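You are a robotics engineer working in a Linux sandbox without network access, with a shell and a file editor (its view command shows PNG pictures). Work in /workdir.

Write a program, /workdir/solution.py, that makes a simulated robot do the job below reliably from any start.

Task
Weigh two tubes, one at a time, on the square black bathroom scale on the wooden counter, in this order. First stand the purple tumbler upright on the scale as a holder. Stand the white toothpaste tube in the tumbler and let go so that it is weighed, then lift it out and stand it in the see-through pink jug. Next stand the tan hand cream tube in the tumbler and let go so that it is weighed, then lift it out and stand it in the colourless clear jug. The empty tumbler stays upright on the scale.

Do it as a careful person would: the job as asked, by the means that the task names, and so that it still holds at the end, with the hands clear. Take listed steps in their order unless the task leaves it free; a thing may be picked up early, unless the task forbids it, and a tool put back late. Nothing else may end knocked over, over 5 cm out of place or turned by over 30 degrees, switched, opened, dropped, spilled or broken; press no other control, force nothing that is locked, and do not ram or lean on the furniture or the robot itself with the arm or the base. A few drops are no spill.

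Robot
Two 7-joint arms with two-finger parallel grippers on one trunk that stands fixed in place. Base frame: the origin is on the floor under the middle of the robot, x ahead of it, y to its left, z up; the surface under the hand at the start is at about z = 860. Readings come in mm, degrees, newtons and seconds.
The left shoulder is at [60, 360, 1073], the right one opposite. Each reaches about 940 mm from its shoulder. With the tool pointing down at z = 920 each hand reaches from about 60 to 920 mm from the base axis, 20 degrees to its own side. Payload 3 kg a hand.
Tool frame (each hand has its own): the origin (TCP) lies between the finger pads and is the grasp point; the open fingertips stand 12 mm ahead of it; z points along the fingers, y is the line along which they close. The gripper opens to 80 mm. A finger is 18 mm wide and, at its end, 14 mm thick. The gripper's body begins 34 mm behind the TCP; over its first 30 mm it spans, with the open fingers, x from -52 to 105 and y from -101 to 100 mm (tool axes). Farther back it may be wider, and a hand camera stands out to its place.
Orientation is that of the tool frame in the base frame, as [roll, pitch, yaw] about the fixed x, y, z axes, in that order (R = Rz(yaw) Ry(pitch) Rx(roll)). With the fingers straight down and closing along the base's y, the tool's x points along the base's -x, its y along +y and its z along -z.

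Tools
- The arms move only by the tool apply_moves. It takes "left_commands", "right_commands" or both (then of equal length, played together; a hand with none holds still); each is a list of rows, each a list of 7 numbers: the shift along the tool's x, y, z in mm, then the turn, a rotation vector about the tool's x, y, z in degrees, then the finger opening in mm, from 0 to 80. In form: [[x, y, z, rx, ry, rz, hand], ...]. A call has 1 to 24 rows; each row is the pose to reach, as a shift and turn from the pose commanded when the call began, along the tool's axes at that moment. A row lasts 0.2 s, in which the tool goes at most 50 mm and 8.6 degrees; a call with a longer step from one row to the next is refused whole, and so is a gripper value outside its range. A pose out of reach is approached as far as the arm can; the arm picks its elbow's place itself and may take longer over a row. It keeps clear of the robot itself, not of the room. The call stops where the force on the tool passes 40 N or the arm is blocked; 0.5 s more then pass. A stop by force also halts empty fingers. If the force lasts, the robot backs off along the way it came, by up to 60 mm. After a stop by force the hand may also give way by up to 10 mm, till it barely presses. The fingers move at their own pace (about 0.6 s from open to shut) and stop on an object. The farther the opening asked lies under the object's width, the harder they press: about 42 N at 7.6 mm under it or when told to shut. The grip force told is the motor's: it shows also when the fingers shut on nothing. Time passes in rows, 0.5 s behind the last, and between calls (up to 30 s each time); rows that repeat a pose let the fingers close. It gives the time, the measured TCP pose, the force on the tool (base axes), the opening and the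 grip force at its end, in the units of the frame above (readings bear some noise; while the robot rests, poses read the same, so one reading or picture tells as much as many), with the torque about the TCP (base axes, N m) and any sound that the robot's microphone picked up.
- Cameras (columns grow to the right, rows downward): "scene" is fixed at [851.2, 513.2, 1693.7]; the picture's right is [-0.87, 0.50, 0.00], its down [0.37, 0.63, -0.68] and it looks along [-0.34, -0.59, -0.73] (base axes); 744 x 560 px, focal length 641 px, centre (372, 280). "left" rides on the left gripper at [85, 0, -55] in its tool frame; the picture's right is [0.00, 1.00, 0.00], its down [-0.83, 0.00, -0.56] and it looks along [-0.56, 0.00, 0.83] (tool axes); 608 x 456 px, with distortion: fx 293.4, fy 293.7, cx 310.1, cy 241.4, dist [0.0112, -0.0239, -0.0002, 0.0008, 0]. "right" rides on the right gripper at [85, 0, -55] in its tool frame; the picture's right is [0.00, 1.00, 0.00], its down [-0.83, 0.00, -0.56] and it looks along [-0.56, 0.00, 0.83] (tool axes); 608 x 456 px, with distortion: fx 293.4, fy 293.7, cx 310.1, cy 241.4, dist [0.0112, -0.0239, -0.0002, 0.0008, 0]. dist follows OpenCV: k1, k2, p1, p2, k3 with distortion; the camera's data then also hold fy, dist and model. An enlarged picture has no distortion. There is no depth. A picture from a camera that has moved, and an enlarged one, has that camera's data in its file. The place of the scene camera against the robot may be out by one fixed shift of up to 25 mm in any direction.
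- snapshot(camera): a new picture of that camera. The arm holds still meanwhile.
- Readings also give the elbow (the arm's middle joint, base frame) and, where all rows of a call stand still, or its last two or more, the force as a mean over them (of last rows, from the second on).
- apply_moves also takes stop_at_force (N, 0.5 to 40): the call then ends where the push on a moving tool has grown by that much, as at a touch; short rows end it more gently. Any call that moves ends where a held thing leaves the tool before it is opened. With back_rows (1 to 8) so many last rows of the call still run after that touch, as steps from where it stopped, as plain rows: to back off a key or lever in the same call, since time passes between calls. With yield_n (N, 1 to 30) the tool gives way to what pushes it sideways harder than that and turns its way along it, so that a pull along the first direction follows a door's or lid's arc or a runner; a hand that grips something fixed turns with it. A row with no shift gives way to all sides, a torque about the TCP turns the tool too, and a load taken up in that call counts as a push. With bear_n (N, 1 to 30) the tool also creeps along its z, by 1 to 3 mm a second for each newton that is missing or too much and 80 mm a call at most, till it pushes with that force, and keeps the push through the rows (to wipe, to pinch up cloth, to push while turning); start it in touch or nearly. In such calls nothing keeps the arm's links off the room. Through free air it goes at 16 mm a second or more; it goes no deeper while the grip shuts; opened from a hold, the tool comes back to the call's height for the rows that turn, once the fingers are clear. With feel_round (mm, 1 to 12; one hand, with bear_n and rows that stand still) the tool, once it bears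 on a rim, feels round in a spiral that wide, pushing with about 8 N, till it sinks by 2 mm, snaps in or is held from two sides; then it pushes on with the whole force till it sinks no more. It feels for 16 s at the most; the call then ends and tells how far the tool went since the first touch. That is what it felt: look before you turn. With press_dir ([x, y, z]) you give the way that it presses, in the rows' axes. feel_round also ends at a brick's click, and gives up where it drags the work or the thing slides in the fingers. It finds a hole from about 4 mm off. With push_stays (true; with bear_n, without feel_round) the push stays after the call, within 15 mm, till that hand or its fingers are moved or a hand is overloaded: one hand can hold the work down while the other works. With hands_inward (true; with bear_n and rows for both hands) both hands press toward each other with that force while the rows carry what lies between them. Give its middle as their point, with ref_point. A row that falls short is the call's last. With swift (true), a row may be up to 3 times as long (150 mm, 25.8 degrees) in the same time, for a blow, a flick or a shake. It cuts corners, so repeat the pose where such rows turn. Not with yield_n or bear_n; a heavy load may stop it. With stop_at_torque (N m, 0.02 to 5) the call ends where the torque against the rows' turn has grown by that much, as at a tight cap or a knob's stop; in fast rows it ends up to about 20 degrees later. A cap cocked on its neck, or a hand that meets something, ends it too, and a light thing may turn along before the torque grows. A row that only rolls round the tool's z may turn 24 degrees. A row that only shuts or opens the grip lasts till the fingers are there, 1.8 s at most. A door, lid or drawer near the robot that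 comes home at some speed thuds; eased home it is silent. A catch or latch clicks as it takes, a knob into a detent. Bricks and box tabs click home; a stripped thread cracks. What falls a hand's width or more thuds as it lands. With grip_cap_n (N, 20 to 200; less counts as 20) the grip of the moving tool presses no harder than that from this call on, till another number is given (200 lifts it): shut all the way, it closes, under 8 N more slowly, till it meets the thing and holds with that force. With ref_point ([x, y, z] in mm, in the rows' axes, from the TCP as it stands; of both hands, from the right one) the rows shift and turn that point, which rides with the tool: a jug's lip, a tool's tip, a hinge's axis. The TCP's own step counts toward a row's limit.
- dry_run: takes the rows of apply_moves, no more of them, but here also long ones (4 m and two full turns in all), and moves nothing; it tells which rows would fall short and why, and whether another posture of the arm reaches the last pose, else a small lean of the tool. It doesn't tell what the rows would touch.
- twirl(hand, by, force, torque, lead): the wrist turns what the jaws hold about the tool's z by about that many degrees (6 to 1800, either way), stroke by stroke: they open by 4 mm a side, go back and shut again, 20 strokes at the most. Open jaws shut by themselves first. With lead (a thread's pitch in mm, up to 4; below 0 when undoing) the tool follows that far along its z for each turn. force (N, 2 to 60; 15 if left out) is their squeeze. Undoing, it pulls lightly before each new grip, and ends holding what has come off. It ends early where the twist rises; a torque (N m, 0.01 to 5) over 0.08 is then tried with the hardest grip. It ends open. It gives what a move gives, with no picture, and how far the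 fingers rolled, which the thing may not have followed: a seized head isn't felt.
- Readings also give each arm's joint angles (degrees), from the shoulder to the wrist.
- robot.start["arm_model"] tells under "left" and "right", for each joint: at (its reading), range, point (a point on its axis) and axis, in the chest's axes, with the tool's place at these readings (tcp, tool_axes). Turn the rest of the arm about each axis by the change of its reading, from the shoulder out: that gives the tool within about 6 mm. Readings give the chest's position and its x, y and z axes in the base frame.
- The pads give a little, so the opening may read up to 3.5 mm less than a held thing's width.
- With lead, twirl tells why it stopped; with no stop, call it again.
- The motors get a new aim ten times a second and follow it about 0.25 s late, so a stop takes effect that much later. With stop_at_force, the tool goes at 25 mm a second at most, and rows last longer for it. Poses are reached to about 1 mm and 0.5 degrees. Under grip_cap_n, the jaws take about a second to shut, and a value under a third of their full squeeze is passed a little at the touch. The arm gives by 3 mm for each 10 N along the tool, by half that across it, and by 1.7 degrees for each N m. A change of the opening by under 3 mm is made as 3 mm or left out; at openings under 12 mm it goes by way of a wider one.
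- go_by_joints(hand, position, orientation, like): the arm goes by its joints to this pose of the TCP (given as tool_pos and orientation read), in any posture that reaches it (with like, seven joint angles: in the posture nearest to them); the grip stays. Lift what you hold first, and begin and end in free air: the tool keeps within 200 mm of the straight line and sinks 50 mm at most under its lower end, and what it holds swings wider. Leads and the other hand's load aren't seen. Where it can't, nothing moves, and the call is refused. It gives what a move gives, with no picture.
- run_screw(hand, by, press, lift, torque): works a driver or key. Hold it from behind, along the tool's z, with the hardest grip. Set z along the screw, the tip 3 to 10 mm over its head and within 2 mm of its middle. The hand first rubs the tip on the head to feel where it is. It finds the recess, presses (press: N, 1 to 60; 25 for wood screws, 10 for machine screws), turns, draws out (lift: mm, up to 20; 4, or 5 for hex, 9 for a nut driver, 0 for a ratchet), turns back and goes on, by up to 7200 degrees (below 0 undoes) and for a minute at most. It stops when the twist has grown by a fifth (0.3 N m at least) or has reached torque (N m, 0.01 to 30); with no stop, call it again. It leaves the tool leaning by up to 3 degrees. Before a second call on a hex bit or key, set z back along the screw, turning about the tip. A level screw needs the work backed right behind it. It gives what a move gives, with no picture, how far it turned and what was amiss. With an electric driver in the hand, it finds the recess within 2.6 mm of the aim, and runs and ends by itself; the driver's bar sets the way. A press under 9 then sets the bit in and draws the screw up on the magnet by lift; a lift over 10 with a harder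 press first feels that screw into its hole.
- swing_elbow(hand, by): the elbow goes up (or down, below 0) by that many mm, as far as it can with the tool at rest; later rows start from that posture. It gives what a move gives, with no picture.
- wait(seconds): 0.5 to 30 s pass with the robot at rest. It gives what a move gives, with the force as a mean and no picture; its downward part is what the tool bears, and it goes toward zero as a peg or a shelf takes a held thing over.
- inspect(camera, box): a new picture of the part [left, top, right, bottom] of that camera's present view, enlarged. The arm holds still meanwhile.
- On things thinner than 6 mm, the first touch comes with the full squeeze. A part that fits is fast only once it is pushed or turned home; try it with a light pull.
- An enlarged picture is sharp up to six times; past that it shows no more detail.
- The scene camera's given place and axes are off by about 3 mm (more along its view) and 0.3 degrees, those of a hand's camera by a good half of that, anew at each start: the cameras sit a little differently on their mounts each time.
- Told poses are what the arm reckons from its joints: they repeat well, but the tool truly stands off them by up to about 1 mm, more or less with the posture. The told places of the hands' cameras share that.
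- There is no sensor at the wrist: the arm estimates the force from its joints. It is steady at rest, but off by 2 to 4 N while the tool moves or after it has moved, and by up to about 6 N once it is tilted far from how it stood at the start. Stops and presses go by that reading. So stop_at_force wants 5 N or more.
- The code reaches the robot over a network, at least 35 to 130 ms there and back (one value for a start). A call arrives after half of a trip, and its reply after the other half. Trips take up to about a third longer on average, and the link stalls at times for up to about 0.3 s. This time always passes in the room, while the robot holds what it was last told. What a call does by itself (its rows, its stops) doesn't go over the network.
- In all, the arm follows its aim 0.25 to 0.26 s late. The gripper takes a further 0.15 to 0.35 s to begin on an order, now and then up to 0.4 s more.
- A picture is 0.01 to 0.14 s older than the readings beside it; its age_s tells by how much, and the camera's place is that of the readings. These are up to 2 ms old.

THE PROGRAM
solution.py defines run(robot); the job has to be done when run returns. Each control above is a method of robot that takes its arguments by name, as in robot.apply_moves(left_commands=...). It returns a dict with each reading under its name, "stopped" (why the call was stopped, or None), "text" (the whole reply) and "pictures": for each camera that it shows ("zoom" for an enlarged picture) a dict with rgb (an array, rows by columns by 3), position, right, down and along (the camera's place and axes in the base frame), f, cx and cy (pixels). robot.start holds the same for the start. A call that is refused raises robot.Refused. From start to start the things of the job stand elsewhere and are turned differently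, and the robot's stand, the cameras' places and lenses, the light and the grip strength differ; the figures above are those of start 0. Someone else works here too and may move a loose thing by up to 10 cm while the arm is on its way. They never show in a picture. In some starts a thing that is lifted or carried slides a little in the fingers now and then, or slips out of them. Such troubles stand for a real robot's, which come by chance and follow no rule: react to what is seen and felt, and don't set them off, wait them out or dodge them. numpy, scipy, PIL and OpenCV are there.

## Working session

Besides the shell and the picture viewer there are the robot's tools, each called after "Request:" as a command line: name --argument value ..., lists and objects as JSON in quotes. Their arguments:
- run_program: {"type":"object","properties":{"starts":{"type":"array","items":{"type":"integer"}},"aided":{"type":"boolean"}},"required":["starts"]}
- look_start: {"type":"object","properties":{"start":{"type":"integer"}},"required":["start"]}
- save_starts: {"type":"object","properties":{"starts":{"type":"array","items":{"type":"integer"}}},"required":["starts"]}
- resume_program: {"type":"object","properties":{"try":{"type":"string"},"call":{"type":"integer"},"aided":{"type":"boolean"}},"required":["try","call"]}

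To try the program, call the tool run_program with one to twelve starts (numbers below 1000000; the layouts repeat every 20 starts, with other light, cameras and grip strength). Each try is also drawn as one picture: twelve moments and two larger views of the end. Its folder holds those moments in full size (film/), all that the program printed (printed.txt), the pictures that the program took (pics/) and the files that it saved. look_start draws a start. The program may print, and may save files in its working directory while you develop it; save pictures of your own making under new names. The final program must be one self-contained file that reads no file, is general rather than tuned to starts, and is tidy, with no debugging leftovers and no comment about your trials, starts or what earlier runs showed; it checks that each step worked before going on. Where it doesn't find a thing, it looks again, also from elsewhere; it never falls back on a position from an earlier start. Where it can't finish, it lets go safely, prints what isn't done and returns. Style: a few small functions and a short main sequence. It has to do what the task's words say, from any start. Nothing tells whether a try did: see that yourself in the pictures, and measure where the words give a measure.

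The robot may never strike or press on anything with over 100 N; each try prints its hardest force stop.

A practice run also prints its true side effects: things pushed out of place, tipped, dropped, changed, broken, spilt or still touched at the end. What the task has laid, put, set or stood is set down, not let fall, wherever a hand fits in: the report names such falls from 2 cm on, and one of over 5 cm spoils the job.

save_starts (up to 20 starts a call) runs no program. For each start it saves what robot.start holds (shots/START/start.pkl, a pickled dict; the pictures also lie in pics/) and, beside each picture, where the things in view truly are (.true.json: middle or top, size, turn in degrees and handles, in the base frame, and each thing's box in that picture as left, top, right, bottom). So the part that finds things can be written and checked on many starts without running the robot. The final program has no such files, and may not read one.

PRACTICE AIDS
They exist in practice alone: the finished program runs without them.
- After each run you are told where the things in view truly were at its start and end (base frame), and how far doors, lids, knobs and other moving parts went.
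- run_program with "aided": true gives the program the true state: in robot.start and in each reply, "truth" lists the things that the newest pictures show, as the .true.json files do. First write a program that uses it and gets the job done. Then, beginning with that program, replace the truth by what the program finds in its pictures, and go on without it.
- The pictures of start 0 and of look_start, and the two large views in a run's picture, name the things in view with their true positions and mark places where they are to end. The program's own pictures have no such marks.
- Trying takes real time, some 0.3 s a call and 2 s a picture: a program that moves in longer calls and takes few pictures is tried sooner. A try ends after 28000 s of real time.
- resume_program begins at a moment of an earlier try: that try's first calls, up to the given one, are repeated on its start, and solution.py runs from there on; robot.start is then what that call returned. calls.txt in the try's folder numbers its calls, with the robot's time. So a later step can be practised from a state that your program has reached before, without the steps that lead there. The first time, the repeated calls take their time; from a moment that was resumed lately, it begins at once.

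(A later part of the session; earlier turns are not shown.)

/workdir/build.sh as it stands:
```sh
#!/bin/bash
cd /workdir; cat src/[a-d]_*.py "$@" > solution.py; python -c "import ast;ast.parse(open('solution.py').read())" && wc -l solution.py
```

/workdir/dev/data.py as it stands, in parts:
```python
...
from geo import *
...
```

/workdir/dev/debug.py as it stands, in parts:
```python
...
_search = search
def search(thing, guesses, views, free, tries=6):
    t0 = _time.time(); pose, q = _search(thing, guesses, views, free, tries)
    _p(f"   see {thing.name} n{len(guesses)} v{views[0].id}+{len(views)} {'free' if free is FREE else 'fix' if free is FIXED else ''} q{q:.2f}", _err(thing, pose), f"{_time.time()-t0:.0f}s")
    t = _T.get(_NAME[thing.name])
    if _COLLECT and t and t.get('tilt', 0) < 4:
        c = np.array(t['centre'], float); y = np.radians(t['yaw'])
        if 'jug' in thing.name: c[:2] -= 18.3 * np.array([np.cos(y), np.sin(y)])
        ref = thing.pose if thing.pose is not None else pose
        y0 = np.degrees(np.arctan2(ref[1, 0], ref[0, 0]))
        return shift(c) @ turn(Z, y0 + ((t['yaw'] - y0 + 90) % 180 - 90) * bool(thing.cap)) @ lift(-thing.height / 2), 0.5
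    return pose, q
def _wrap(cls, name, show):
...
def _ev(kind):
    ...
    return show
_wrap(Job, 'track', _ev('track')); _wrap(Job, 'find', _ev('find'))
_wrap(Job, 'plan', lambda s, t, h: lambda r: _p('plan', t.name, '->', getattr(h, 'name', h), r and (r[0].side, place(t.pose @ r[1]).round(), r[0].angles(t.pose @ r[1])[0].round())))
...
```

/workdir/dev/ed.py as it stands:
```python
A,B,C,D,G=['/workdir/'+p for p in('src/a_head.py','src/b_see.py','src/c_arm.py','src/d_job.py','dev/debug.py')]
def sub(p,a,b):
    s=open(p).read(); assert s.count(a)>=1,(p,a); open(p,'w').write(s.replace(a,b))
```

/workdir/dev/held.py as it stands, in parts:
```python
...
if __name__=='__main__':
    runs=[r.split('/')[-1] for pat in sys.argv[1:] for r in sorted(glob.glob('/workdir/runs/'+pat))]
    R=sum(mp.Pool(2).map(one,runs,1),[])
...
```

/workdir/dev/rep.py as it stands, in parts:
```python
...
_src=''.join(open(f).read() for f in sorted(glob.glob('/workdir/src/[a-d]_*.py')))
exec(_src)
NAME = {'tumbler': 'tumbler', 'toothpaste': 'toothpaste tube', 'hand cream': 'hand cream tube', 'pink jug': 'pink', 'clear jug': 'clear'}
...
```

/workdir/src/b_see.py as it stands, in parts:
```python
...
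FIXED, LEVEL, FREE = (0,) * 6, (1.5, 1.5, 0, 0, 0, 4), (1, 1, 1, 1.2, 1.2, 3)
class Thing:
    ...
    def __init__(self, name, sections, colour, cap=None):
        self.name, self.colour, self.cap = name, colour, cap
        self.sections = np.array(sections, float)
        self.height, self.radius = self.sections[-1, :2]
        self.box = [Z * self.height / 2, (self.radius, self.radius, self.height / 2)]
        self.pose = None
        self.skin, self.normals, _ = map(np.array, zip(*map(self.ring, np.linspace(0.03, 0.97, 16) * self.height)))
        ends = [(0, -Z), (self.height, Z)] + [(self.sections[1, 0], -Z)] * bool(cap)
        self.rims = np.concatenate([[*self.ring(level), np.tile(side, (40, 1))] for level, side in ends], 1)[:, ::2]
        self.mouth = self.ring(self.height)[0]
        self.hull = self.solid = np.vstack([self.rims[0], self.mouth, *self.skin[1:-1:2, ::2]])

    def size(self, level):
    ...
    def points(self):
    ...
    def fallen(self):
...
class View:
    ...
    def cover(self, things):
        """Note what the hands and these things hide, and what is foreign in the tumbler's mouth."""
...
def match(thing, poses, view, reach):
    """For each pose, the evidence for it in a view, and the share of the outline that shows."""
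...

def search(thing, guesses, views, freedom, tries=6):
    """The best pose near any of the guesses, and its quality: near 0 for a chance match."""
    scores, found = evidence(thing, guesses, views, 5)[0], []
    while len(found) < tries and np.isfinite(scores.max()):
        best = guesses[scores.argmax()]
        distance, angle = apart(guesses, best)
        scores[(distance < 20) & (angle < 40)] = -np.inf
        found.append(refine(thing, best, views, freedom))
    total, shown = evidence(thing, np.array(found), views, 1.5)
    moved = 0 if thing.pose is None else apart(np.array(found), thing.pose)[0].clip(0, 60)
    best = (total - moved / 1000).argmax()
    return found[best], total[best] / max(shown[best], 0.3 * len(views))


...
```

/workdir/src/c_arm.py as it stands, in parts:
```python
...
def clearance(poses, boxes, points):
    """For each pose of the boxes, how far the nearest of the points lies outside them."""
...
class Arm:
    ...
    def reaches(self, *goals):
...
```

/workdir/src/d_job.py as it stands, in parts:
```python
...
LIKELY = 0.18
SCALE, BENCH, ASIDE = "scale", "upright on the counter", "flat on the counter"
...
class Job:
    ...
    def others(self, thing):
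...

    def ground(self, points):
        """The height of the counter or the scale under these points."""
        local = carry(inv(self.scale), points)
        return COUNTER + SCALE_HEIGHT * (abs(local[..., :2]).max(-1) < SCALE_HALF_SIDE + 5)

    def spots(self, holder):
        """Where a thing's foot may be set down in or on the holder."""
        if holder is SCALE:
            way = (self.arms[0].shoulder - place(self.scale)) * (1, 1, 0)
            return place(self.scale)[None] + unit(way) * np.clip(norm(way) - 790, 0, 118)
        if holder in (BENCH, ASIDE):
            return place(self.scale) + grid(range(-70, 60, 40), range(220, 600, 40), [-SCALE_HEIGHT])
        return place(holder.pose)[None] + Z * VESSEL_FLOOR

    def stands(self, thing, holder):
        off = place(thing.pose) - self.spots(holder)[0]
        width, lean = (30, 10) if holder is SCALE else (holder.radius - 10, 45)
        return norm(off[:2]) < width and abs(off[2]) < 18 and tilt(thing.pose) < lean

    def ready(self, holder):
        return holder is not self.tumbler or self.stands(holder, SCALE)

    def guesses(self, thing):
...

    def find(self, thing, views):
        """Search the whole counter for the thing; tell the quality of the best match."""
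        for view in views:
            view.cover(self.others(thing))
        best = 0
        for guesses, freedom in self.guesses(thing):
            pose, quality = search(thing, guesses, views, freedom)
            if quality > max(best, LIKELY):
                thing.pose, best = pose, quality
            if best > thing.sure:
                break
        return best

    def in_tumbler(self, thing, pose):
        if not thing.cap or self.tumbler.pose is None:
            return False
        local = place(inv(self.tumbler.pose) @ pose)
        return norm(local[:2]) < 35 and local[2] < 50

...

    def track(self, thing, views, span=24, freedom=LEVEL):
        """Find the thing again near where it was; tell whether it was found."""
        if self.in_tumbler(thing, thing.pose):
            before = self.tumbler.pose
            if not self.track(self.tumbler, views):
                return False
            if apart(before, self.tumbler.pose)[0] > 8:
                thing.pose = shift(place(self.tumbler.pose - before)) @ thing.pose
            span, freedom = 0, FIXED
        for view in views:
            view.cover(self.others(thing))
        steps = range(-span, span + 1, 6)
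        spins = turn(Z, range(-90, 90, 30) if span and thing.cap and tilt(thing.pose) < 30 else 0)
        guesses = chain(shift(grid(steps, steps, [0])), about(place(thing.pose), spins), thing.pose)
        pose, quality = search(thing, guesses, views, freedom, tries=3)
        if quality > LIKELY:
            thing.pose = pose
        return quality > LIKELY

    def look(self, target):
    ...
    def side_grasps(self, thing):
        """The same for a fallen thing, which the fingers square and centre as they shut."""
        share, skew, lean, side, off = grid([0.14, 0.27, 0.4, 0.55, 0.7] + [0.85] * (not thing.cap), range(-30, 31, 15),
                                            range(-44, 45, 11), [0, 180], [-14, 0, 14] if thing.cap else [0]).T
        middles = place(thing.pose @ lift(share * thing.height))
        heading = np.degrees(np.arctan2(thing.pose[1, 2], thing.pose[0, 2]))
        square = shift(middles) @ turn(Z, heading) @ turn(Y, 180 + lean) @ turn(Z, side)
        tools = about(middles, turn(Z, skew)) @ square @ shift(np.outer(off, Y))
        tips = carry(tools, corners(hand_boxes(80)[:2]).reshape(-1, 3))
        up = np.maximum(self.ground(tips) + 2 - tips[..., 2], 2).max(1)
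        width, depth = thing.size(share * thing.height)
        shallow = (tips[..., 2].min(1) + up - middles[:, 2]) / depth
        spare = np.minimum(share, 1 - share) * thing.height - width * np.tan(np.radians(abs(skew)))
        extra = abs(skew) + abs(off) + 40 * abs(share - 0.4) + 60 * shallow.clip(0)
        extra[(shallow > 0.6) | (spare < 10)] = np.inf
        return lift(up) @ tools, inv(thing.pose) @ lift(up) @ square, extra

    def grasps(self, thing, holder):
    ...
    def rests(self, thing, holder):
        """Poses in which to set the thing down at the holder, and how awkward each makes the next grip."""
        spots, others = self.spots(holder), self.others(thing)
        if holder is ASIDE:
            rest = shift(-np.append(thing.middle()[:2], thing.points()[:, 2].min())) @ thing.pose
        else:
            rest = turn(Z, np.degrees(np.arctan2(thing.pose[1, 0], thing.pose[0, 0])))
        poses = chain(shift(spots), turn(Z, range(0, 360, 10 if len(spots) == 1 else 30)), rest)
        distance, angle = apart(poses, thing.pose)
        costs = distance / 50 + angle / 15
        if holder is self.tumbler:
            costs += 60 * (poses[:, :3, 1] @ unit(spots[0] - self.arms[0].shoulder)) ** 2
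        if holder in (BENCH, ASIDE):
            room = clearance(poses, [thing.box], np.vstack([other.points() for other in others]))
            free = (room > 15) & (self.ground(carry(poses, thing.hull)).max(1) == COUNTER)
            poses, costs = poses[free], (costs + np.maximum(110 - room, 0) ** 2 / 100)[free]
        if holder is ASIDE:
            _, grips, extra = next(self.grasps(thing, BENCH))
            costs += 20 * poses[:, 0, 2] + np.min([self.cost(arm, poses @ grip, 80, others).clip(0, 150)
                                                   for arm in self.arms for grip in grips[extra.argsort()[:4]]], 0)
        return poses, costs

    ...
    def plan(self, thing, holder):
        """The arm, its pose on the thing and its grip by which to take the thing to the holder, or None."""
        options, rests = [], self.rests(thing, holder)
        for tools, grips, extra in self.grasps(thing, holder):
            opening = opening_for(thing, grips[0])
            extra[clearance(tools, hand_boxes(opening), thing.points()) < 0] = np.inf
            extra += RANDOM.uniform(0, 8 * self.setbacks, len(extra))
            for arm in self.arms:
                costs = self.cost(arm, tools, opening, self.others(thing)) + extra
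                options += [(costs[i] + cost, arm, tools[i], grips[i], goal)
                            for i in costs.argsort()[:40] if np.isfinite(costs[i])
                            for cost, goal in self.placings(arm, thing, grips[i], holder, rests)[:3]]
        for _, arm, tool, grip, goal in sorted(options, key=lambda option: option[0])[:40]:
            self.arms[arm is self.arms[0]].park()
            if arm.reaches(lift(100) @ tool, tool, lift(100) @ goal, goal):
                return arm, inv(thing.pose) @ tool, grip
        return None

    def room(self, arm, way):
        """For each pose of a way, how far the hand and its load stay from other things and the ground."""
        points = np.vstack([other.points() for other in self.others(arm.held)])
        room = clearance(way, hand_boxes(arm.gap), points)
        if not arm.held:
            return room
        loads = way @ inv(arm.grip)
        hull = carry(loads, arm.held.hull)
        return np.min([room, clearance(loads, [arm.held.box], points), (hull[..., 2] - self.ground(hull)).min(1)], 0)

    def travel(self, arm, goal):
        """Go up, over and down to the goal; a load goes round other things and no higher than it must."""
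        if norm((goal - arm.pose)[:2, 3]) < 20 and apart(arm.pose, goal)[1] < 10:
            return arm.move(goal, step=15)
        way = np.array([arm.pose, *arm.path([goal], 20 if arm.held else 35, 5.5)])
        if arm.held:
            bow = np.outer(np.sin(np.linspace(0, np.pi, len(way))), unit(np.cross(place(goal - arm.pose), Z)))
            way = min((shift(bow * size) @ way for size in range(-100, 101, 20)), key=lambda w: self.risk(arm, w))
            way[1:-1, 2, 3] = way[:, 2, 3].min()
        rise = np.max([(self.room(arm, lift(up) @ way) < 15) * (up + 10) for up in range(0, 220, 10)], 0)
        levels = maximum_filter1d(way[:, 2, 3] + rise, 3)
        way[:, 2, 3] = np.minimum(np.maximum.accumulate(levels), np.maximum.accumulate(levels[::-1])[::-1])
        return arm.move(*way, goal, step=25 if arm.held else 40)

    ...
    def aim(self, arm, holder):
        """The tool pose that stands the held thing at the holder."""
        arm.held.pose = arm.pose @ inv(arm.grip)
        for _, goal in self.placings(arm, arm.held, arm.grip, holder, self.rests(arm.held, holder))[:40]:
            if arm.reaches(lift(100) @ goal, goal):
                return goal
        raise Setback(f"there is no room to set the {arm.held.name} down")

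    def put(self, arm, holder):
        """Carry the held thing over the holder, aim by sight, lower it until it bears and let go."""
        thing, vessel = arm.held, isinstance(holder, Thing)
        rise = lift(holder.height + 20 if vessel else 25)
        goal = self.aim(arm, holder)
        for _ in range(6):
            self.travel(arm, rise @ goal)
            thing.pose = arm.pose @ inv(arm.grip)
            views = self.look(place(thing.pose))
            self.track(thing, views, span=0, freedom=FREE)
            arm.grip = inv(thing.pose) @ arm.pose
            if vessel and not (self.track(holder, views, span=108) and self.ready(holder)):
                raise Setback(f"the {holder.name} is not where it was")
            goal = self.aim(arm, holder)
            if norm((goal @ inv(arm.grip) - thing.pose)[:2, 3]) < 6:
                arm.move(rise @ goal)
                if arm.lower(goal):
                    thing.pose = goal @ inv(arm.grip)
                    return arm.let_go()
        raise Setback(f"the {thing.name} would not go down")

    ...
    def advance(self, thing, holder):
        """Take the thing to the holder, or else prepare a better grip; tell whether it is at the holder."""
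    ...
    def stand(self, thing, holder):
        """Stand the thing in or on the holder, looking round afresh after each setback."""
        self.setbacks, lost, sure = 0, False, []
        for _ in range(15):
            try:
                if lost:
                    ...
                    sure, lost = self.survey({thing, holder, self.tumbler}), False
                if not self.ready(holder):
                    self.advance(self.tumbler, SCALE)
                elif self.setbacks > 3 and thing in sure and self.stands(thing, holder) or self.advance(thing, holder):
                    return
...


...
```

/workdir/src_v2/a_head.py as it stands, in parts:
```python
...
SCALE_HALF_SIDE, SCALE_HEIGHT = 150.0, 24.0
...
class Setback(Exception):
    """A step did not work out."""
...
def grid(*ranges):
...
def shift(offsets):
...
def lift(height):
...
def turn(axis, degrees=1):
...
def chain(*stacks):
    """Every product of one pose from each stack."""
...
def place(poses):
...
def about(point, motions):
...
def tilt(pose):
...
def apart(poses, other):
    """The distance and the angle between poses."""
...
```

```bash
cd /workdir/dev; ls ../runs/*/log.pkl | awk -F/ '{print substr($3,1,3)}' | uniq -c; sed -i "s#sorted(glob.glob('/workdir/runs/'+pat))\]#sorted(glob.glob('/workdir/runs/'+pat)) if glob.glob(r+'/log.pkl')]#" held.py; timeout 570 python held.py '017_*' '014_*' 2>&1 | tail -40
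```

```text
      1 002
      6 004
     12 005
      5 006
     10 016
      8 017
57
med [[0.57 2.62 1.58 0.62 2.59]
 [0.58 4.52 2.27 1.78 2.51]]
p95 [[ 1.13  6.35  5.15  1.72  6.66]
 [ 1.18 10.05 10.09  6.53 11.  ]]
max [[ 1.17  8.44 12.21  2.25  7.69]
 [ 1.22 21.37 31.63  8.82 17.14]]
('017_start211', 11, 'toothpaste', 17) [[0.14, 28.55, 14.77, -7.17, 26.41], [0.63, 2.41, -1.97, -0.05, 24.05]]
('017_start212', 18, 'toothpaste', 0) [[1.1, 5.75, -0.36, 1.86, 3.46], [1.05, 9.94, -0.01, 6.36, 1.72]]
('017_start212', 33, 'toothpaste', 95) [[0.37, 11.5, 4.24, -1.19, 85.54], [0.42, 5.26, 0.78, 1.08, 79.28]]
('017_start212', 34, 'toothpaste', 95) [[0.45, 4.04, 0.84, 1.13, 77.73], [0.45, 4.4, 0.82, 1.24, 78.46]]
('017_start212', 38, 'toothpaste', 3) [[0.51, 7.85, 2.01, -0.45, 4.85], [0.58, 4.52, 4.2, -1.12, 4.41]]
('017_start212', 39, 'toothpaste', 6) [[0.53, 10.61, -0.9, -5.16, 10.39], [0.54, 10.34, 1.78, -5.46, 10.31]]
('017_start212', 45, 'toothpaste', 1) [[0.46, 2.84, 3.05, 0.0, 3.0], [0.44, 6.68, 2.27, 2.36, 2.64]]
('017_start212', 66, 'hand cream', 97) [[0.24, 4.62, -9.49, -4.01, 65.61], [0.26, 22.46, -27.02, 33.66, 69.64]]
('017_start213', 20, 'tumbler', 88) [[0.53, 0.84, 1.22, -1.48, 52.62], [0.47, 3.05, -3.23, -9.13, 54.04]]
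('017_start213', 21, 'tumbler', 88) [[0.57, 0.43, 1.26, -1.75, 52.27], [0.53, 1.71, -0.05, -5.12, 53.26]]
('017_start213', 36, 'toothpaste', 1) [[1.17, 3.24, 0.03, -0.46, 2.86], [1.19, 8.58, -1.32, 4.12, 2.01]]
('017_start213', 44, 'toothpaste', 1) [[0.53, 5.08, -4.92, 0.64, 6.7], [0.49, 9.76, -10.4, -0.02, 9.93]]
('017_start214', 19, 'toothpaste', 1) [[0.99, 0.93, 5.17, -0.64, 1.28], [1.02, 7.14, 4.14, 5.19, 1.46]]
('017_start214', 44, 'toothpaste', 4) [[0.72, 4.62, 1.87, -0.69, 8.79], [0.73, 4.26, 1.27, 0.97, 10.45]]
('017_start214', 45, 'toothpaste', 1) [[0.78, 8.44, 0.11, -0.3, 7.54], [0.65, 18.24, -3.4, 8.82, 5.5]]
('017_start215', 18, 'toothpaste', 0) [[1.03, 0.43, 0.35, 0.67, 1.27], [1.18, 7.07, 2.16, 5.37, 0.89]]
('017_start215', 20, 'toothpaste', 0) [[1.05, 1.13, -0.65, 0.18, 0.94], [1.22, 8.04, -0.17, 6.55, 0.52]]
('017_start215', 40, 'hand cream', 5) [[0.29, 3.81, 1.36, -4.3, 4.57], [0.33, 6.64, 2.43, -0.15, 11.77]]
('017_start215', 41, 'hand cream', 6) [[0.32, 6.36, 2.57, -5.19, 7.23], [0.3, 9.77, -3.42, -1.48, 5.05]]
('017_start215', 45, 'hand cream', 0) [[0.94, 3.33, 0.32, 1.25, 4.69], [0.96, 9.08, 0.65, 4.88, 3.89]]
('017_start216', 51, 'toothpaste', 2) [[0.4, 5.48, -12.21, -1.46, 6.18], [0.45, 10.07, -31.63, 3.74, 17.14]]
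('017_start216', 59, 'toothpaste', 2) [[1.08, 3.44, -1.2, -0.6, 2.79], [1.01, 21.37, -31.09, 3.81, 13.79]]
('017_start217', 7, 'tumbler', 0) [[0.59, 6.42, 3.89, 1.73, 7.69], [0.6, 4.49, 2.46, 5.37, 8.62]]
('017_start217', 18, 'toothpaste', 100) [[0.35, 3.31, 5.14, -3.92, 71.6], [0.42, 7.84, -35.42, 30.75, 64.59]]
('017_start217', 19, 'toothpaste', 100) [[0.36, 3.74, 6.17, -4.52, 71.14], [0.19, 6.95, -17.51, 21.69, 70.77]]
('017_start217', 28, 'toothpaste', 2) [[1.13, 3.24, 1.55, -0.08, 0.78], [1.15, 6.75, 2.14, 3.89, 1.41]]
('017_start217', 36, 'toothpaste', 2) [[0.47, 1.7, 0.3, 0.45, 2.47], [0.4, 6.21, -0.05, 7.16, 5.74]]
('017_start217', 38, 'toothpaste', 2) [[0.46, 2.81, 1.16, -1.66, 2.56], [0.41, 6.58, 1.75, 3.04, 2.51]]
('017_start217', 43, 'hand cream', 0) [[1.02, 1.68, 6.38, 1.04, 1.38], [0.97, 0.61, 5.73, 1.17, 1.25]]
('017_start217', 60, 'hand cream', 99) [[0.19, 5.18, -0.49, -4.33, 58.46], [0.28, 5.05, -30.15, 27.33, 53.49]]
('017_start217', 61, 'hand cream', 99) [[0.33, 4.45, -1.4, -3.56, 57.9], [0.29, 3.95, -37.32, 32.59, 49.54]]
('017_start217', 65, 'hand cream', 2) [[0.39, 3.67, -4.95, -1.14, 3.08], [0.38, 7.62, -4.6, 1.3, 11.12]]
('017_start217', 66, 'hand cream', 2) [[0.41, 4.6, -4.48, -0.62, 4.13], [0.39, 7.1, -7.31, 2.06, 3.54]]
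```

```bash
cd /workdir/dev; cp rep.py rep_orig.py; for w in "-0.5" "0" "-1"; do sed "s#^exec(_src)#exec(_src.replace('** -0.5','** $w'))#" rep_orig.py > rep.py; echo "exp $w"; timeout 280 python ev.py '017_*' '016_*' 2>&1 | cut -c1-105 | egrep "held|holder|bench"; done; mv rep_orig.py rep.py
```

```text
exp -0.5
clear holder  n 23 q min 0.31 med 0.40 foot 2.8/5.2 top 2.8/5.2 z 0.5/0.5 yaw 0.0/0.0 tilt 0.0/0.0 worst 
hand  bench   n 42 q min 0.28 med 0.37 foot 2.0/3.8 top 2.0/3.8 z 0.5/0.5 yaw 2.0/33.2 tilt 0.0/0.0 worst
hand  held    n 16 q min 0.28 med 0.46 foot 2.1/6.6 top 3.0/7.1 z 2.3/6.0 yaw 1.6/10.1 tilt 0.9/2.2 worst
pink  holder  n 17 q min 0.23 med 0.39 foot 3.0/5.8 top 3.1/7.5 z 0.0/0.0 yaw 0.0/0.0 tilt 0.0/0.0 worst 
tooth bench   n 49 q min 0.30 med 0.45 foot 2.3/5.4 top 2.3/5.4 z 0.0/0.0 yaw 1.9/9.2 tilt 0.0/0.0 worst 
tooth held    n 21 q min 0.34 med 0.53 foot 3.0/7.8 top 4.0/19.4 z 1.9/15.1 yaw 3.5/40.8 tilt 1.3/7.6 wor
tumbl held    n 10 q min 0.47 med 0.58 foot 2.6/7.6 top 2.3/7.1 z 1.5/4.1 yaw 0.0/0.0 tilt 0.4/1.3 worst 
tumbl holder  n 33 q min 0.40 med 0.51 foot 2.5/12.5 top 3.7/12.5 z 0.0/0.0 yaw 0.0/0.0 tilt 0.0/0.0 wors
exp 0
clear holder  n 23 q min 0.36 med 0.41 foot 3.1/5.2 top 3.1/5.2 z 0.5/0.5 yaw 0.0/0.0 tilt 0.0/0.0 worst 
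hand  bench   n 42 q min 0.31 med 0.38 foot 2.0/6.3 top 2.0/6.3 z 0.5/0.5 yaw 2.1/10.1 tilt 0.0/0.0 worst
hand  held    n 16 q min 0.32 med 0.47 foot 2.0/11.5 top 2.4/6.9 z 1.9/6.8 yaw 5.8/10.1 tilt 0.7/3.3 wors
pink  holder  n 17 q min 0.24 med 0.45 foot 2.9/9.0 top 3.1/9.0 z 0.0/0.0 yaw 0.0/0.0 tilt 0.0/0.0 worst 
tooth bench   n 49 q min 0.34 med 0.47 foot 2.4/8.0 top 2.4/8.0 z 0.0/0.0 yaw 1.9/8.9 tilt 0.0/0.0 worst 
tooth held    n 21 q min 0.29 med 0.59 foot 2.5/10.2 top 3.3/13.1 z 2.4/13.8 yaw 2.7/40.6 tilt 1.3/4.5 wo
tumbl held    n 10 q min 0.52 med 0.59 foot 2.6/6.9 top 2.3/6.4 z 1.1/3.2 yaw 0.0/0.0 tilt 0.3/3.5 worst 
tumbl holder  n 33 q min 0.44 med 0.53 foot 2.4/12.5 top 3.0/12.5 z 0.0/0.0 yaw 0.0/0.0 tilt 0.0/0.0 wors
exp -1
clear holder  n 23 q min 0.24 med 0.38 foot 2.4/5.3 top 2.7/5.3 z 0.5/0.5 yaw 0.0/0.0 tilt 0.0/0.0 worst 
hand  bench   n 42 q min 0.25 med 0.37 foot 2.0/5.9 top 2.0/5.9 z 0.5/0.5 yaw 1.4/51.2 tilt 0.0/0.0 worst
hand  held    n 16 q min 0.28 med 0.45 foot 2.4/7.4 top 2.3/6.4 z 1.6/6.0 yaw 1.6/15.3 tilt 1.0/2.1 worst
pink  holder  n 17 q min 0.23 med 0.35 foot 2.9/5.8 top 3.0/7.1 z 0.0/0.0 yaw 0.0/0.0 tilt 0.0/0.0 worst 
tooth bench   n 49 q min 0.26 med 0.44 foot 2.4/5.3 top 2.4/5.3 z 0.0/0.0 yaw 2.2/11.6 tilt 0.0/0.0 worst
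tooth held    n 21 q min 0.32 med 0.51 foot 3.0/8.7 top 4.8/21.9 z 2.2/15.1 yaw 3.8/41.1 tilt 1.5/9.0 wor
tumbl held    n 10 q min 0.46 med 0.59 foot 3.1/7.8 top 3.1/7.0 z 1.3/4.2 yaw 0.0/0.0 tilt 0.4/1.5 worst 
tumbl holder  n 33 q min 0.40 med 0.49 foot 2.4/12.4 top 3.8/12.4 z 0.0/0.0 yaw 0.0/0.0 tilt 0.0/0.0 wors
```

```bash
cd /workdir; cp -r src src_v3; cd dev; cat > /tmp/e1.py <<'EOF'
from ed import *
sub(B,'''        self.box = [Z * self.height / 2, (self.radius, self.radius, self.height / 2)]
''','''        self.boxes = [(Z * z, (*self.size(z), self.height / 8)) for z in np.arange(1, 8, 2) * self.height / 8]
''')
sub(D,'''    def find(self, thing, views):
        """Search the whole counter for the thing; tell the quality of the best match."""
        for view in views:
            view.cover(self.others(thing))
        best = 0
        for guesses, freedom in self.guesses(thing):
            pose, quality = search(thing, guesses, views, freedom)
            if quality > max(best, LIKELY):
                thing.pose, best = pose, quality
            if best > thing.sure:
                break
        return best
''','''    def fit(self, thing, guesses, views, freedom, least=LIKELY, tries=3):
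        """Adopt the best pose near the guesses if its quality is at least so good; tell the quality, else 0."""
        for view in views:
            view.cover(self.others(thing))
        pose, quality = search(thing, guesses, views, freedom, tries)
        if quality < least:
            return 0
        thing.pose = pose
        return quality

    def find(self, thing, views):
        """Search the whole counter for the thing; tell the quality of the best match."""
        best = 0
        for guesses, freedom in self.guesses(thing):
            best = self.fit(thing, guesses, views, freedom, max(best, LIKELY), tries=6) or best
            if best > thing.sure:
                break
        return best
''')
sub(B,'def search(thing, guesses, views, freedom, tries=6):','def search(thing, guesses, views, freedom, tries):')
sub(D,'''    def track(self, thing, views, span=24, freedom=LEVEL):
        """Find the thing again near where it was; tell whether it was found."""
        if self.in_tumbler(thing, thing.pose):
            before = self.tumbler.pose
            if not self.track(self.tumbler, views):
                return False
            if apart(before, self.tumbler.pose)[0] > 8:
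                thing.pose = shift(place(self.tumbler.pose - before)) @ thing.pose
            span, freedom = 0, FIXED
        for view in views:
            view.cover(self.others(thing))
        steps = range(-span, span + 1, 6)
        spins = turn(Z, range(-90, 90, 30) if span and thing.cap and tilt(thing.pose) < 30 else 0)
        guesses = chain(shift(grid(steps, steps, [0])), about(place(thing.pose), spins), thing.pose)
        pose, quality = search(thing, guesses, views, freedom, tries=3)
        if quality > LIKELY:
            thing.pose = pose
        return quality > LIKELY
''','''    def track(self, thing, views, span=24):
        """Find the thing again near where it was; tell the quality of the match."""
        if self.in_tumbler(thing):
            before = self.tumbler.pose
            if not self.track(self.tumbler, views):
                return 0
            if apart(before, self.tumbler.pose)[0] > 8:
                thing.pose = shift(place(self.tumbler.pose - before)) @ thing.pose
            return self.fit(thing, thing.pose[None], views, FIXED)
        steps = range(-span, span + 1, 6)
        spins = about(place(thing.pose), turn(Z, range(-90, 90, 30) if thing.cap and tilt(thing.pose) < 30 else 0))
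        return self.fit(thing, chain(shift(grid(steps, steps, [0])), spins, thing.pose), views, LEVEL)

    def follow(self, arm, views):
        """See how the held thing sits in the fingers, where it may slide and swing; tell the quality of the match."""
        thing, slips = arm.held, chain(shift(grid(range(-12, 13, 6), [0], range(0, 31, 6))), turn(Y, range(-30, 31, 5)))
        quality = self.fit(thing, thing.pose[None], views, FREE)
        slipped = self.fit(thing, arm.pose @ slips @ inv(arm.grip), views, FREE, max(1.5 * quality, thing.sure))
        arm.grip = inv(thing.pose) @ arm.pose
        return slipped or quality
''')
sub(D,'''    def in_tumbler(self, thing, pose):
        if not thing.cap or self.tumbler.pose is None:
            return False
        local = place(inv(self.tumbler.pose) @ pose)
''','''    def in_tumbler(self, thing):
        if not thing.cap or self.tumbler.pose is None:
            return False
        local = place(inv(self.tumbler.pose) @ thing.pose)
''')
sub(D,'''            self.track(thing, views, span=0, freedom=FREE)
            arm.grip = inv(thing.pose) @ arm.pose
''','''            if not self.follow(arm, views) and vessel:
                raise Setback(f"I cannot see how the {thing.name} sits in the fingers")
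''')
sub(D,"rise = lift(holder.height + 20 if vessel else 25)","rise = lift(30 + (holder.height if vessel else 0))")
sub(D,"(self.room(arm, lift(up) @ way) < 15)","(self.room(arm, lift(up) @ way) < (25 if arm.held else 15))")
sub(D,'''    def ground(self, points):''','''    def space(self, thing, poses):
        """For each pose of the thing, how far it is from the others."""
        return clearance(poses, thing.boxes, np.vstack([other.points() for other in self.others(thing)]))

    def ground(self, points):''')
sub(D,"room = clearance(poses, [thing.box], np.vstack([other.points() for other in others]))","room = self.space(thing, poses)")
sub(D,"clearance(loads, [arm.held.box], points)","self.space(arm.held, loads)")
sub(D,'''        extra[(shallow > 0.6) | (spare < 10)] = np.inf
        return lift(up) @ tools, inv(thing.pose) @ lift(up) @ square, extra
''','''        swept = self.space(thing, tools @ inv(square) @ thing.pose) < min(self.space(thing, thing.pose[None]) - 2, 6)
        extra[(shallow > 0.6) | (spare < 10) | swept] = np.inf
        return lift(up) @ tools, inv(thing.pose) @ lift(up) @ square, extra
''')
sub(G,"def search(thing, guesses, views, free, tries=6):","def search(thing, guesses, views, free, tries):")
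sub(G,"_wrap(Job, 'track', _ev('track'));","_wrap(Job, 'follow', lambda s, a, v: _ev('follow')(s, a.held, v)); _wrap(Job, 'track', _ev('track'));")
EOF
python /tmp/e1.py || PYTHONPATH=. python /tmp/e1.py; cat chain.py flow.py; awk 'length>120' ../src/*.py
```

```text
"""offline: the whole recovery chain for lying poses; draws the failures"""
from cover import *
def sim(job,log):
    def pick(thing,arm,ap,grip): arm.held,arm.grip=thing,grip;log.append([thing,thing.pose,thing.pose@ap,arm.side[0]])
    def put(arm,holder):
        th=arm.held;th.pose=arm.tool@inv(arm.grip);goal=job.placings(arm,th,arm.grip,holder,job.rests(th,holder))[0][1];th.pose=goal@inv(arm.grip);arm.held=None;log[-1]+=[th.pose,str(getattr(holder,'name',holder))[:5]]
    def pick2(thing,arm,ap,grip): arm.tool=thing.pose@ap;pick(thing,arm,ap,grip)
    def nudge(thing,arm,way,pose): log.append([thing,thing.pose,way[0],arm.side[0],pose,'nudge']);thing.pose=pose
    job.pick,job.put,job.track,job.look,job.nudge=pick2,put,lambda *a,**k:True,lambda *a:None,nudge
def one(seed):
    job,th,h,s,stage=sample(seed);log=[];sim(job,log);ok=False;t0=time.time();P0={t.name:t.pose for t in job.things}
    for _ in range(6):
        try:
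            if job.advance(th,h): ok=True;break
        except Setback: break
    im=None
    if not ok or len(log)>3:
        S=0.5;im=np.full((400,300,3),235,np.uint8);o=place(job.scale)
        px=lambda P:np.int32(np.column_stack([(P[:,0]-o[0]+250)*S,(600-(P[:,1]-o[1]-50))*S]))
        cv2.fillConvexPoly(im,cv2.convexHull(px(o+grid([-150,150],[-150,150],[0]))),(90,90,90))
        for t in job.things:
            for p in px(carry(P0[t.name],t.solid)): cv2.circle(im,tuple(map(int,p)),0,(255,0,0) if t is th else (0,0,0))
        for k,(t,a,tool,side,b,name) in enumerate(log):
            cv2.polylines(im,[cv2.convexHull(px(carry(b,t.hull)))],True,(0,140,0));cv2.putText(im,str(k+1),tuple(map(int,px(place(b)[None])[0])),0,0.5,(0,0,255))
        cv2.putText(im,f'{seed} {th.name[:5]} '+' '.join(l[3]+l[5][:2] for l in log),(2,12),0,0.4,(0,0,0))
    return seed,ok,[l[3]+' '+l[5] for l in log],time.time()-t0,im
if __name__=='__main__':
    seeds=range(int(sys.argv[1]),int(sys.argv[2])) if len(sys.argv)==3 else list(map(int,sys.argv[1:]))
    Rr=mp.Pool(2).map(one,seeds,1)
    print(sorted(collections.Counter((r[1],len(r[2])) for r in Rr).items()),'time',np.mean([r[3] for r in Rr]).round(1),'failed',[r[0] for r in Rr if not r[1]])
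    ims=[r[4] for r in sorted(Rr,key=lambda r:r[1]) if r[4] is not None][:15]
    if ims: mont(ims,'../view/a.png',5,1.0)
"""offline: the normal flow on all layouts"""
from cover import *
def one(s):
    job,_,_=scene(s,0);T={t.name:t for t in job.things};out=[]
    for n,h in [('tumbler',SCALE),('toothpaste',T['tumbler']),('toothpaste',T['pink jug']),('hand cream',T['tumbler']),('hand cream',T['clear jug'])]:
        th=T[n];p=job.plan(th,h)
        if not p: out.append('NONE');th.pose=shift(job.spots(h)[0]);continue
        arm,ap,grip=p;tool=th.pose@ap;c,goal=job.placings(arm,th,grip,h,job.rests(th,h))[0];a,b=arm.angles(tool)[0],arm.angles(goal)[0]
        out.append(f"{arm.side[0]} {a[0]:4.0f}>{b[0]:4.0f} l{a[1]:3.0f} s{arm.strain(np.array([tool,goal,lift(130)@goal,lift(130)@tool])).max():3.0f}");th.pose=goal@inv(grip)
    return s,out
if __name__=='__main__':
    for s,o in mp.Pool(2).map(one,range(20),1): print(f'{s:2d}',' | '.join(o))
        rise = np.max([(self.room(arm, lift(up) @ way) < (25 if arm.held else 15)) * (up + 10) for up in range(0, 220, 10)], 0)Traceback (most recent call last):
  File "/tmp/e1.py", line 1, in <module>
    from ed import *
ModuleNotFoundError: No module named 'ed'
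```

```bash
cd /workdir/dev; cat > /tmp/e2.py <<'EOF'
from ed import *
sub(D,'''        rise = np.max([(self.room(arm, lift(up) @ way) < (25 if arm.held else 15)) * (up + 10) for up in range(0, 220, 10)], 0)
''','''        margin = 25 if arm.held else 15
        rise = np.max([(self.room(arm, lift(up) @ way) < margin) * (up + 10) for up in range(0, 220, 10)], 0)
''')
sub(D,"if arm.reaches(lift(100) @ tool, tool, lift(100) @ goal, goal):","if arm.reaches(lift(130) @ tool, tool, lift(130) @ goal, goal):")
sub(D,"if arm.reaches(lift(100) @ goal, goal):","if arm.reaches(lift(130) @ goal, goal):")
sub(D,'''        if not thing.cap or self.tumbler.pose is None:
            return False
''','''        if not thing.cap or thing.pose is None or self.tumbler.pose is None:
            return False
''')
sub(D,'''    def ready(self, holder):
        return holder is not self.tumbler or self.stands(holder, SCALE)
''','''    def ready(self, thing, holder):
        """Whether the tumbler is as it must be for taking the thing to the holder."""
        if holder is self.tumbler:
            return self.stands(holder, SCALE)
        return not (self.in_tumbler(thing) and self.tumbler.fallen())
''')
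sub(D,"self.track(holder, views, span=108) and self.ready(holder)","self.track(holder, views, span=108) and self.ready(thing, holder)")
sub(D,'''                if not self.ready(holder):
                    self.advance(self.tumbler, SCALE)
''','''                if not self.ready(thing, holder):
                    for tube in filter(self.in_tumbler, self.things):
                        tube.pose = None
                    self.advance(self.tumbler, SCALE)
                    lost = True
''')
EOF
PYTHONPATH=. python /tmp/e2.py; cat cover.py; timeout 500 python flow.py
```

```text
"""offline: share of lying poses for which a plan exists"""
from rep import *
import rep, multiprocessing as mp, collections
cv2.setNumThreads(1)
class R:
    class Refused(Exception): pass
    def __init__(s,st): s.start=st
Arm.reaches=lambda s,*g: True
Arm.park=lambda s: None
ST={s:(st,T) for s,st,T in starts()}
def scene(s,stage):
    st,T=ST[s];TH=things()
    for t in TH.values(): t.pose=truepose(T,t)
    job=Job(R(st),TH['tumbler'],(TH['pink jug'],TH['clear jug']),(TH['toothpaste'],TH['hand cream']))
    sc=T.get('bathroom scale',dict(centre=[640,-300]));job.scale=shift([*sc['centre'][:2],884.])
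    steps=[('tumbler',SCALE),('toothpaste',TH['tumbler']),('toothpaste',TH['pink jug']),('hand cream',TH['tumbler']),('hand cream',TH['clear jug'])]
    for n,h in steps[:stage]: TH[n].pose=shift(job.spots(h)[0]-place(TH[n].pose))@TH[n].pose
    return job,TH[steps[stage][0]],steps[stage][1]
def free(job,th):
    p=th.points()
    if (p[:,2]<job.ground(p)-1).any() or th.middle()[0]<job.scale[0,3]-140 or p[:,0].max()>job.scale[0,3]+200: return False
    return all(norm(p[:,:2]-o.pose[:2,3],axis=1).min()>o.sections[1,1]+3 and norm(p[:,None]-o.points(),axis=-1).min()>5 for o in job.others(th))
def sample(seed):
    rg=np.random.default_rng(seed);s=seed%20;stage=int(rg.integers(5));job,th,h=scene(s,stage)
    a,b=place(th.pose).copy(),job.spots(h)[0]
    while True:
        c=a+(b-a)*rg.uniform()**2+rg.normal(size=3)*(55,55,0);c[2]=job.ground(c[None])[0]
        th.pose=shift(c)@turn(Z,rg.uniform(0,360))@th.lying();p=th.points()
        if (p[:,2]<job.ground(p)-1).any() or c[0]<job.scale[0,3]-140 or p[:,0].max()>job.scale[0,3]+200: continue
        if free(job,th): break
    if not th.cap:
        w=np.cross(th.pose[:3,2],Z)*rg.choice([-3,3])
        for _ in range(int(rg.uniform(0,20))):
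            old=th.pose;th.pose=shift(w)@old
            if not free(job,th): th.pose=old;break
    return job,th,h,s,stage
def one(seed):
    job,th,h,s,stage=sample(seed);t0=time.time();res='none'
    for g in (h,BENCH,ASIDE)[bool(th.cap):]:
        p=job.plan(th,g)
        if p:
            res='direct' if g is not ASIDE else 'aside'
            if g is ASIDE:
                arm,ap,grip=p;th0=th.pose;th.pose=job.placings(arm,th,grip,g,job.rests(th,g))[0][1]@inv(grip)
                if not job.plan(th,BENCH): res='aside-stuck'
                th.pose=th0
            break
    return seed,s,stage,res,(th.middle()-place(job.scale))[:2].round().tolist(),round(np.degrees(np.arctan2(th.pose[1,2],th.pose[0,2]))),round(time.time()-t0)
if __name__=='__main__':
    Rr=mp.Pool(2).map(one,range(int(sys.argv[1]),int(sys.argv[2])),1)
    print(collections.Counter(r[3] for r in Rr),'time',np.mean([r[-1] for r in Rr]))
    for r in Rr:
        if r[3]!='direct': print(r)
 0 r   12>  12 l -0 s  0 | r  109> 129 l -8 s  0 | r  -51> -21 l -8 s  2 | r  -17> -47 l-24 s  1 | l  -47> -47 l-32 s  1
 1 r   10>  10 l -0 s  0 | r   79> 129 l-32 s  2 | r  -51>  19 l-32 s  4 | l  -47> -47 l-32 s  1 | l  -47> -47 l-32 s  1
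 2 r   42>  42 l -0 s  0 | r   57> 127 l -0 s  0 | r  127> 187 l 24 s  1 | r   64> 134 l-32 s  0 | l  -46> -46 l-32 s  1
 3 r   86>  86 l -0 s  0 | r   88> 128 l -8 s  0 | l  -52> -42 l-32 s  2 | l    6> -44 l-32 s  1 | l  -44> -44 l-32 s  1
 4 r   18>  18 l -0 s  0 | r   44> 134 l -8 s  0 | r  -46>  14 l-32 s  4 | r  195> 135 l 16 s  0 | l  -45> -45 l-32 s  1
 5 r  -25> -25 l -0 s  0 | r  165> 135 l 24 s  3 | r  -45>   5 l-32 s  1 | r   27> -43 l-32 s  1 | l  -43> -43 l-32 s 14
 6 r   90>  90 l -0 s  0 | r   65> 135 l -8 s  0 | l  -45> -45 l-32 s  3 | r   63> 133 l-24 s  0 | l  -47> -47 l-32 s  1
 7 r   57>  57 l -0 s  0 | r    4> -46 l -0 s  0 | r  134> 164 l 24 s  0 | r   46> 126 l -0 s  0 | l  -54> -54 l-32 s  2
 8 r   12>  12 l -8 s  0 | r  126> 126 l -0 s  0 | r  -54>   6 l-24 s  1 | r    4> -46 l-16 s  0 | l  -46> -46 l-32 s  1
 9 r   69>  69 l -0 s  0 | r   79> 129 l -0 s  0 | r  129> 189 l 24 s  1 | l   14> -46 l-32 s  1 | l  -46> -46 l-32 s  1
10 r   52>  52 l -0 s  0 | r  -11> -51 l -0 s  0 | r  129> 189 l 24 s  1 | l  -61> -51 l-32 s  1 | l  -51> -51 l-32 s  1
11 r   46>  46 l-24 s  0 | r  163> 133 l  8 s  0 | r  133> 183 l 16 s  1 | l   -2> -52 l-32 s  1 | l  -52> -52 l-32 s  1
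12 r   20>  20 l -0 s  0 | r   85> 125 l -8 s  0 | r  125> 165 l 16 s  0 | l  -80> -50 l-32 s  1 | l  -50> -50 l-32 s  1
13 r  127> 127 l -0 s  0 | r    5> -45 l-16 s  0 | l  -45> -25 l-32 s  7 | l  -45> -45 l-32 s  1 | l  -45> -45 l-32 s  1
14 r   77>  77 l-16 s  0 | r  134> 134 l -0 s  0 | l  -46> -46 l-32 s  2 | r   52> 132 l-16 s  0 | l  -48> -48 l-32 s  1
15 r   78>  78 l -8 s  0 | r   35> -45 l  0 s  0 | r  135> 135 l -0 s  4 | r  143> 133 l  8 s  2 | l  -47> -47 l-32 s  1
16 r  -34> -34 l 24 s  2 | r   38> -42 l -8 s  0 | l  -42> -42 l-32 s  3 | l   -1> -41 l-32 s  2 | l  -41> -41 l-32 s  2
17 r   89>  89 l-24 s  0 | r   57> 127 l -0 s  0 | r  127> 177 l 24 s  0 | l   -8> -48 l-32 s  1 | l  -48> -48 l-32 s  1
18 r  148> 148 l -0 s  0 | r   40> 130 l -0 s  0 | r  130> 170 l 24 s  1 | r   16> -44 l-32 s  9 | l  -44> -44 l-32 s 14
19 r   98>  98 l-32 s  0 | r   74> 134 l -0 s  0 | r  134> 174 l 24 s  0 | r   59> 129 l-16 s  0 | l  -51> -51 l-32 s  1
```

```bash
cd /workdir/dev; cat > /tmp/e3.py <<'EOF'
from ed import *
sub(D,'''        off = place(thing.pose) - self.spots(holder)[0]
        width, lean = (30, 10) if holder is SCALE else (holder.radius - 10, 45)
        return norm(off[:2]) < width and abs(off[2]) < 18 and tilt(thing.pose) < lean
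''','''        if holder is SCALE:
            off = abs(place(inv(self.scale) @ thing.pose))
            return off.max() < SCALE_HALF_SIDE - thing.radius and off[2] < 18 and tilt(thing.pose) < 10
        off = place(inv(holder.pose) @ thing.pose)
        return norm(off[:2]) < holder.radius - 8 and abs(off[2]) < 25 and tilt(thing.pose) < 45
''')
sub(D,'''    def in_tumbler(self, thing):
        if not thing.cap or thing.pose is None or self.tumbler.pose is None:
            return False
        local = place(inv(self.tumbler.pose) @ thing.pose)
''','''    def in_tumbler(self, thing):
        if not thing.cap or thing.pose is None or self.tumbler.pose is None:
            return False
        local = place(inv(self.tumbler.pose) @ thing.pose)
''')
sub(D,'''                    for tube in filter(self.in_tumbler, self.things):
                        tube.pose = None
''','''                    if self.tumbler.fallen() and self.in_tumbler(thing):
                        thing.pose = None
''')
EOF
PYTHONPATH=. python /tmp/e3.py; cd ..; ./build.sh dev/debug.py
```

```text
963 solution.py
```

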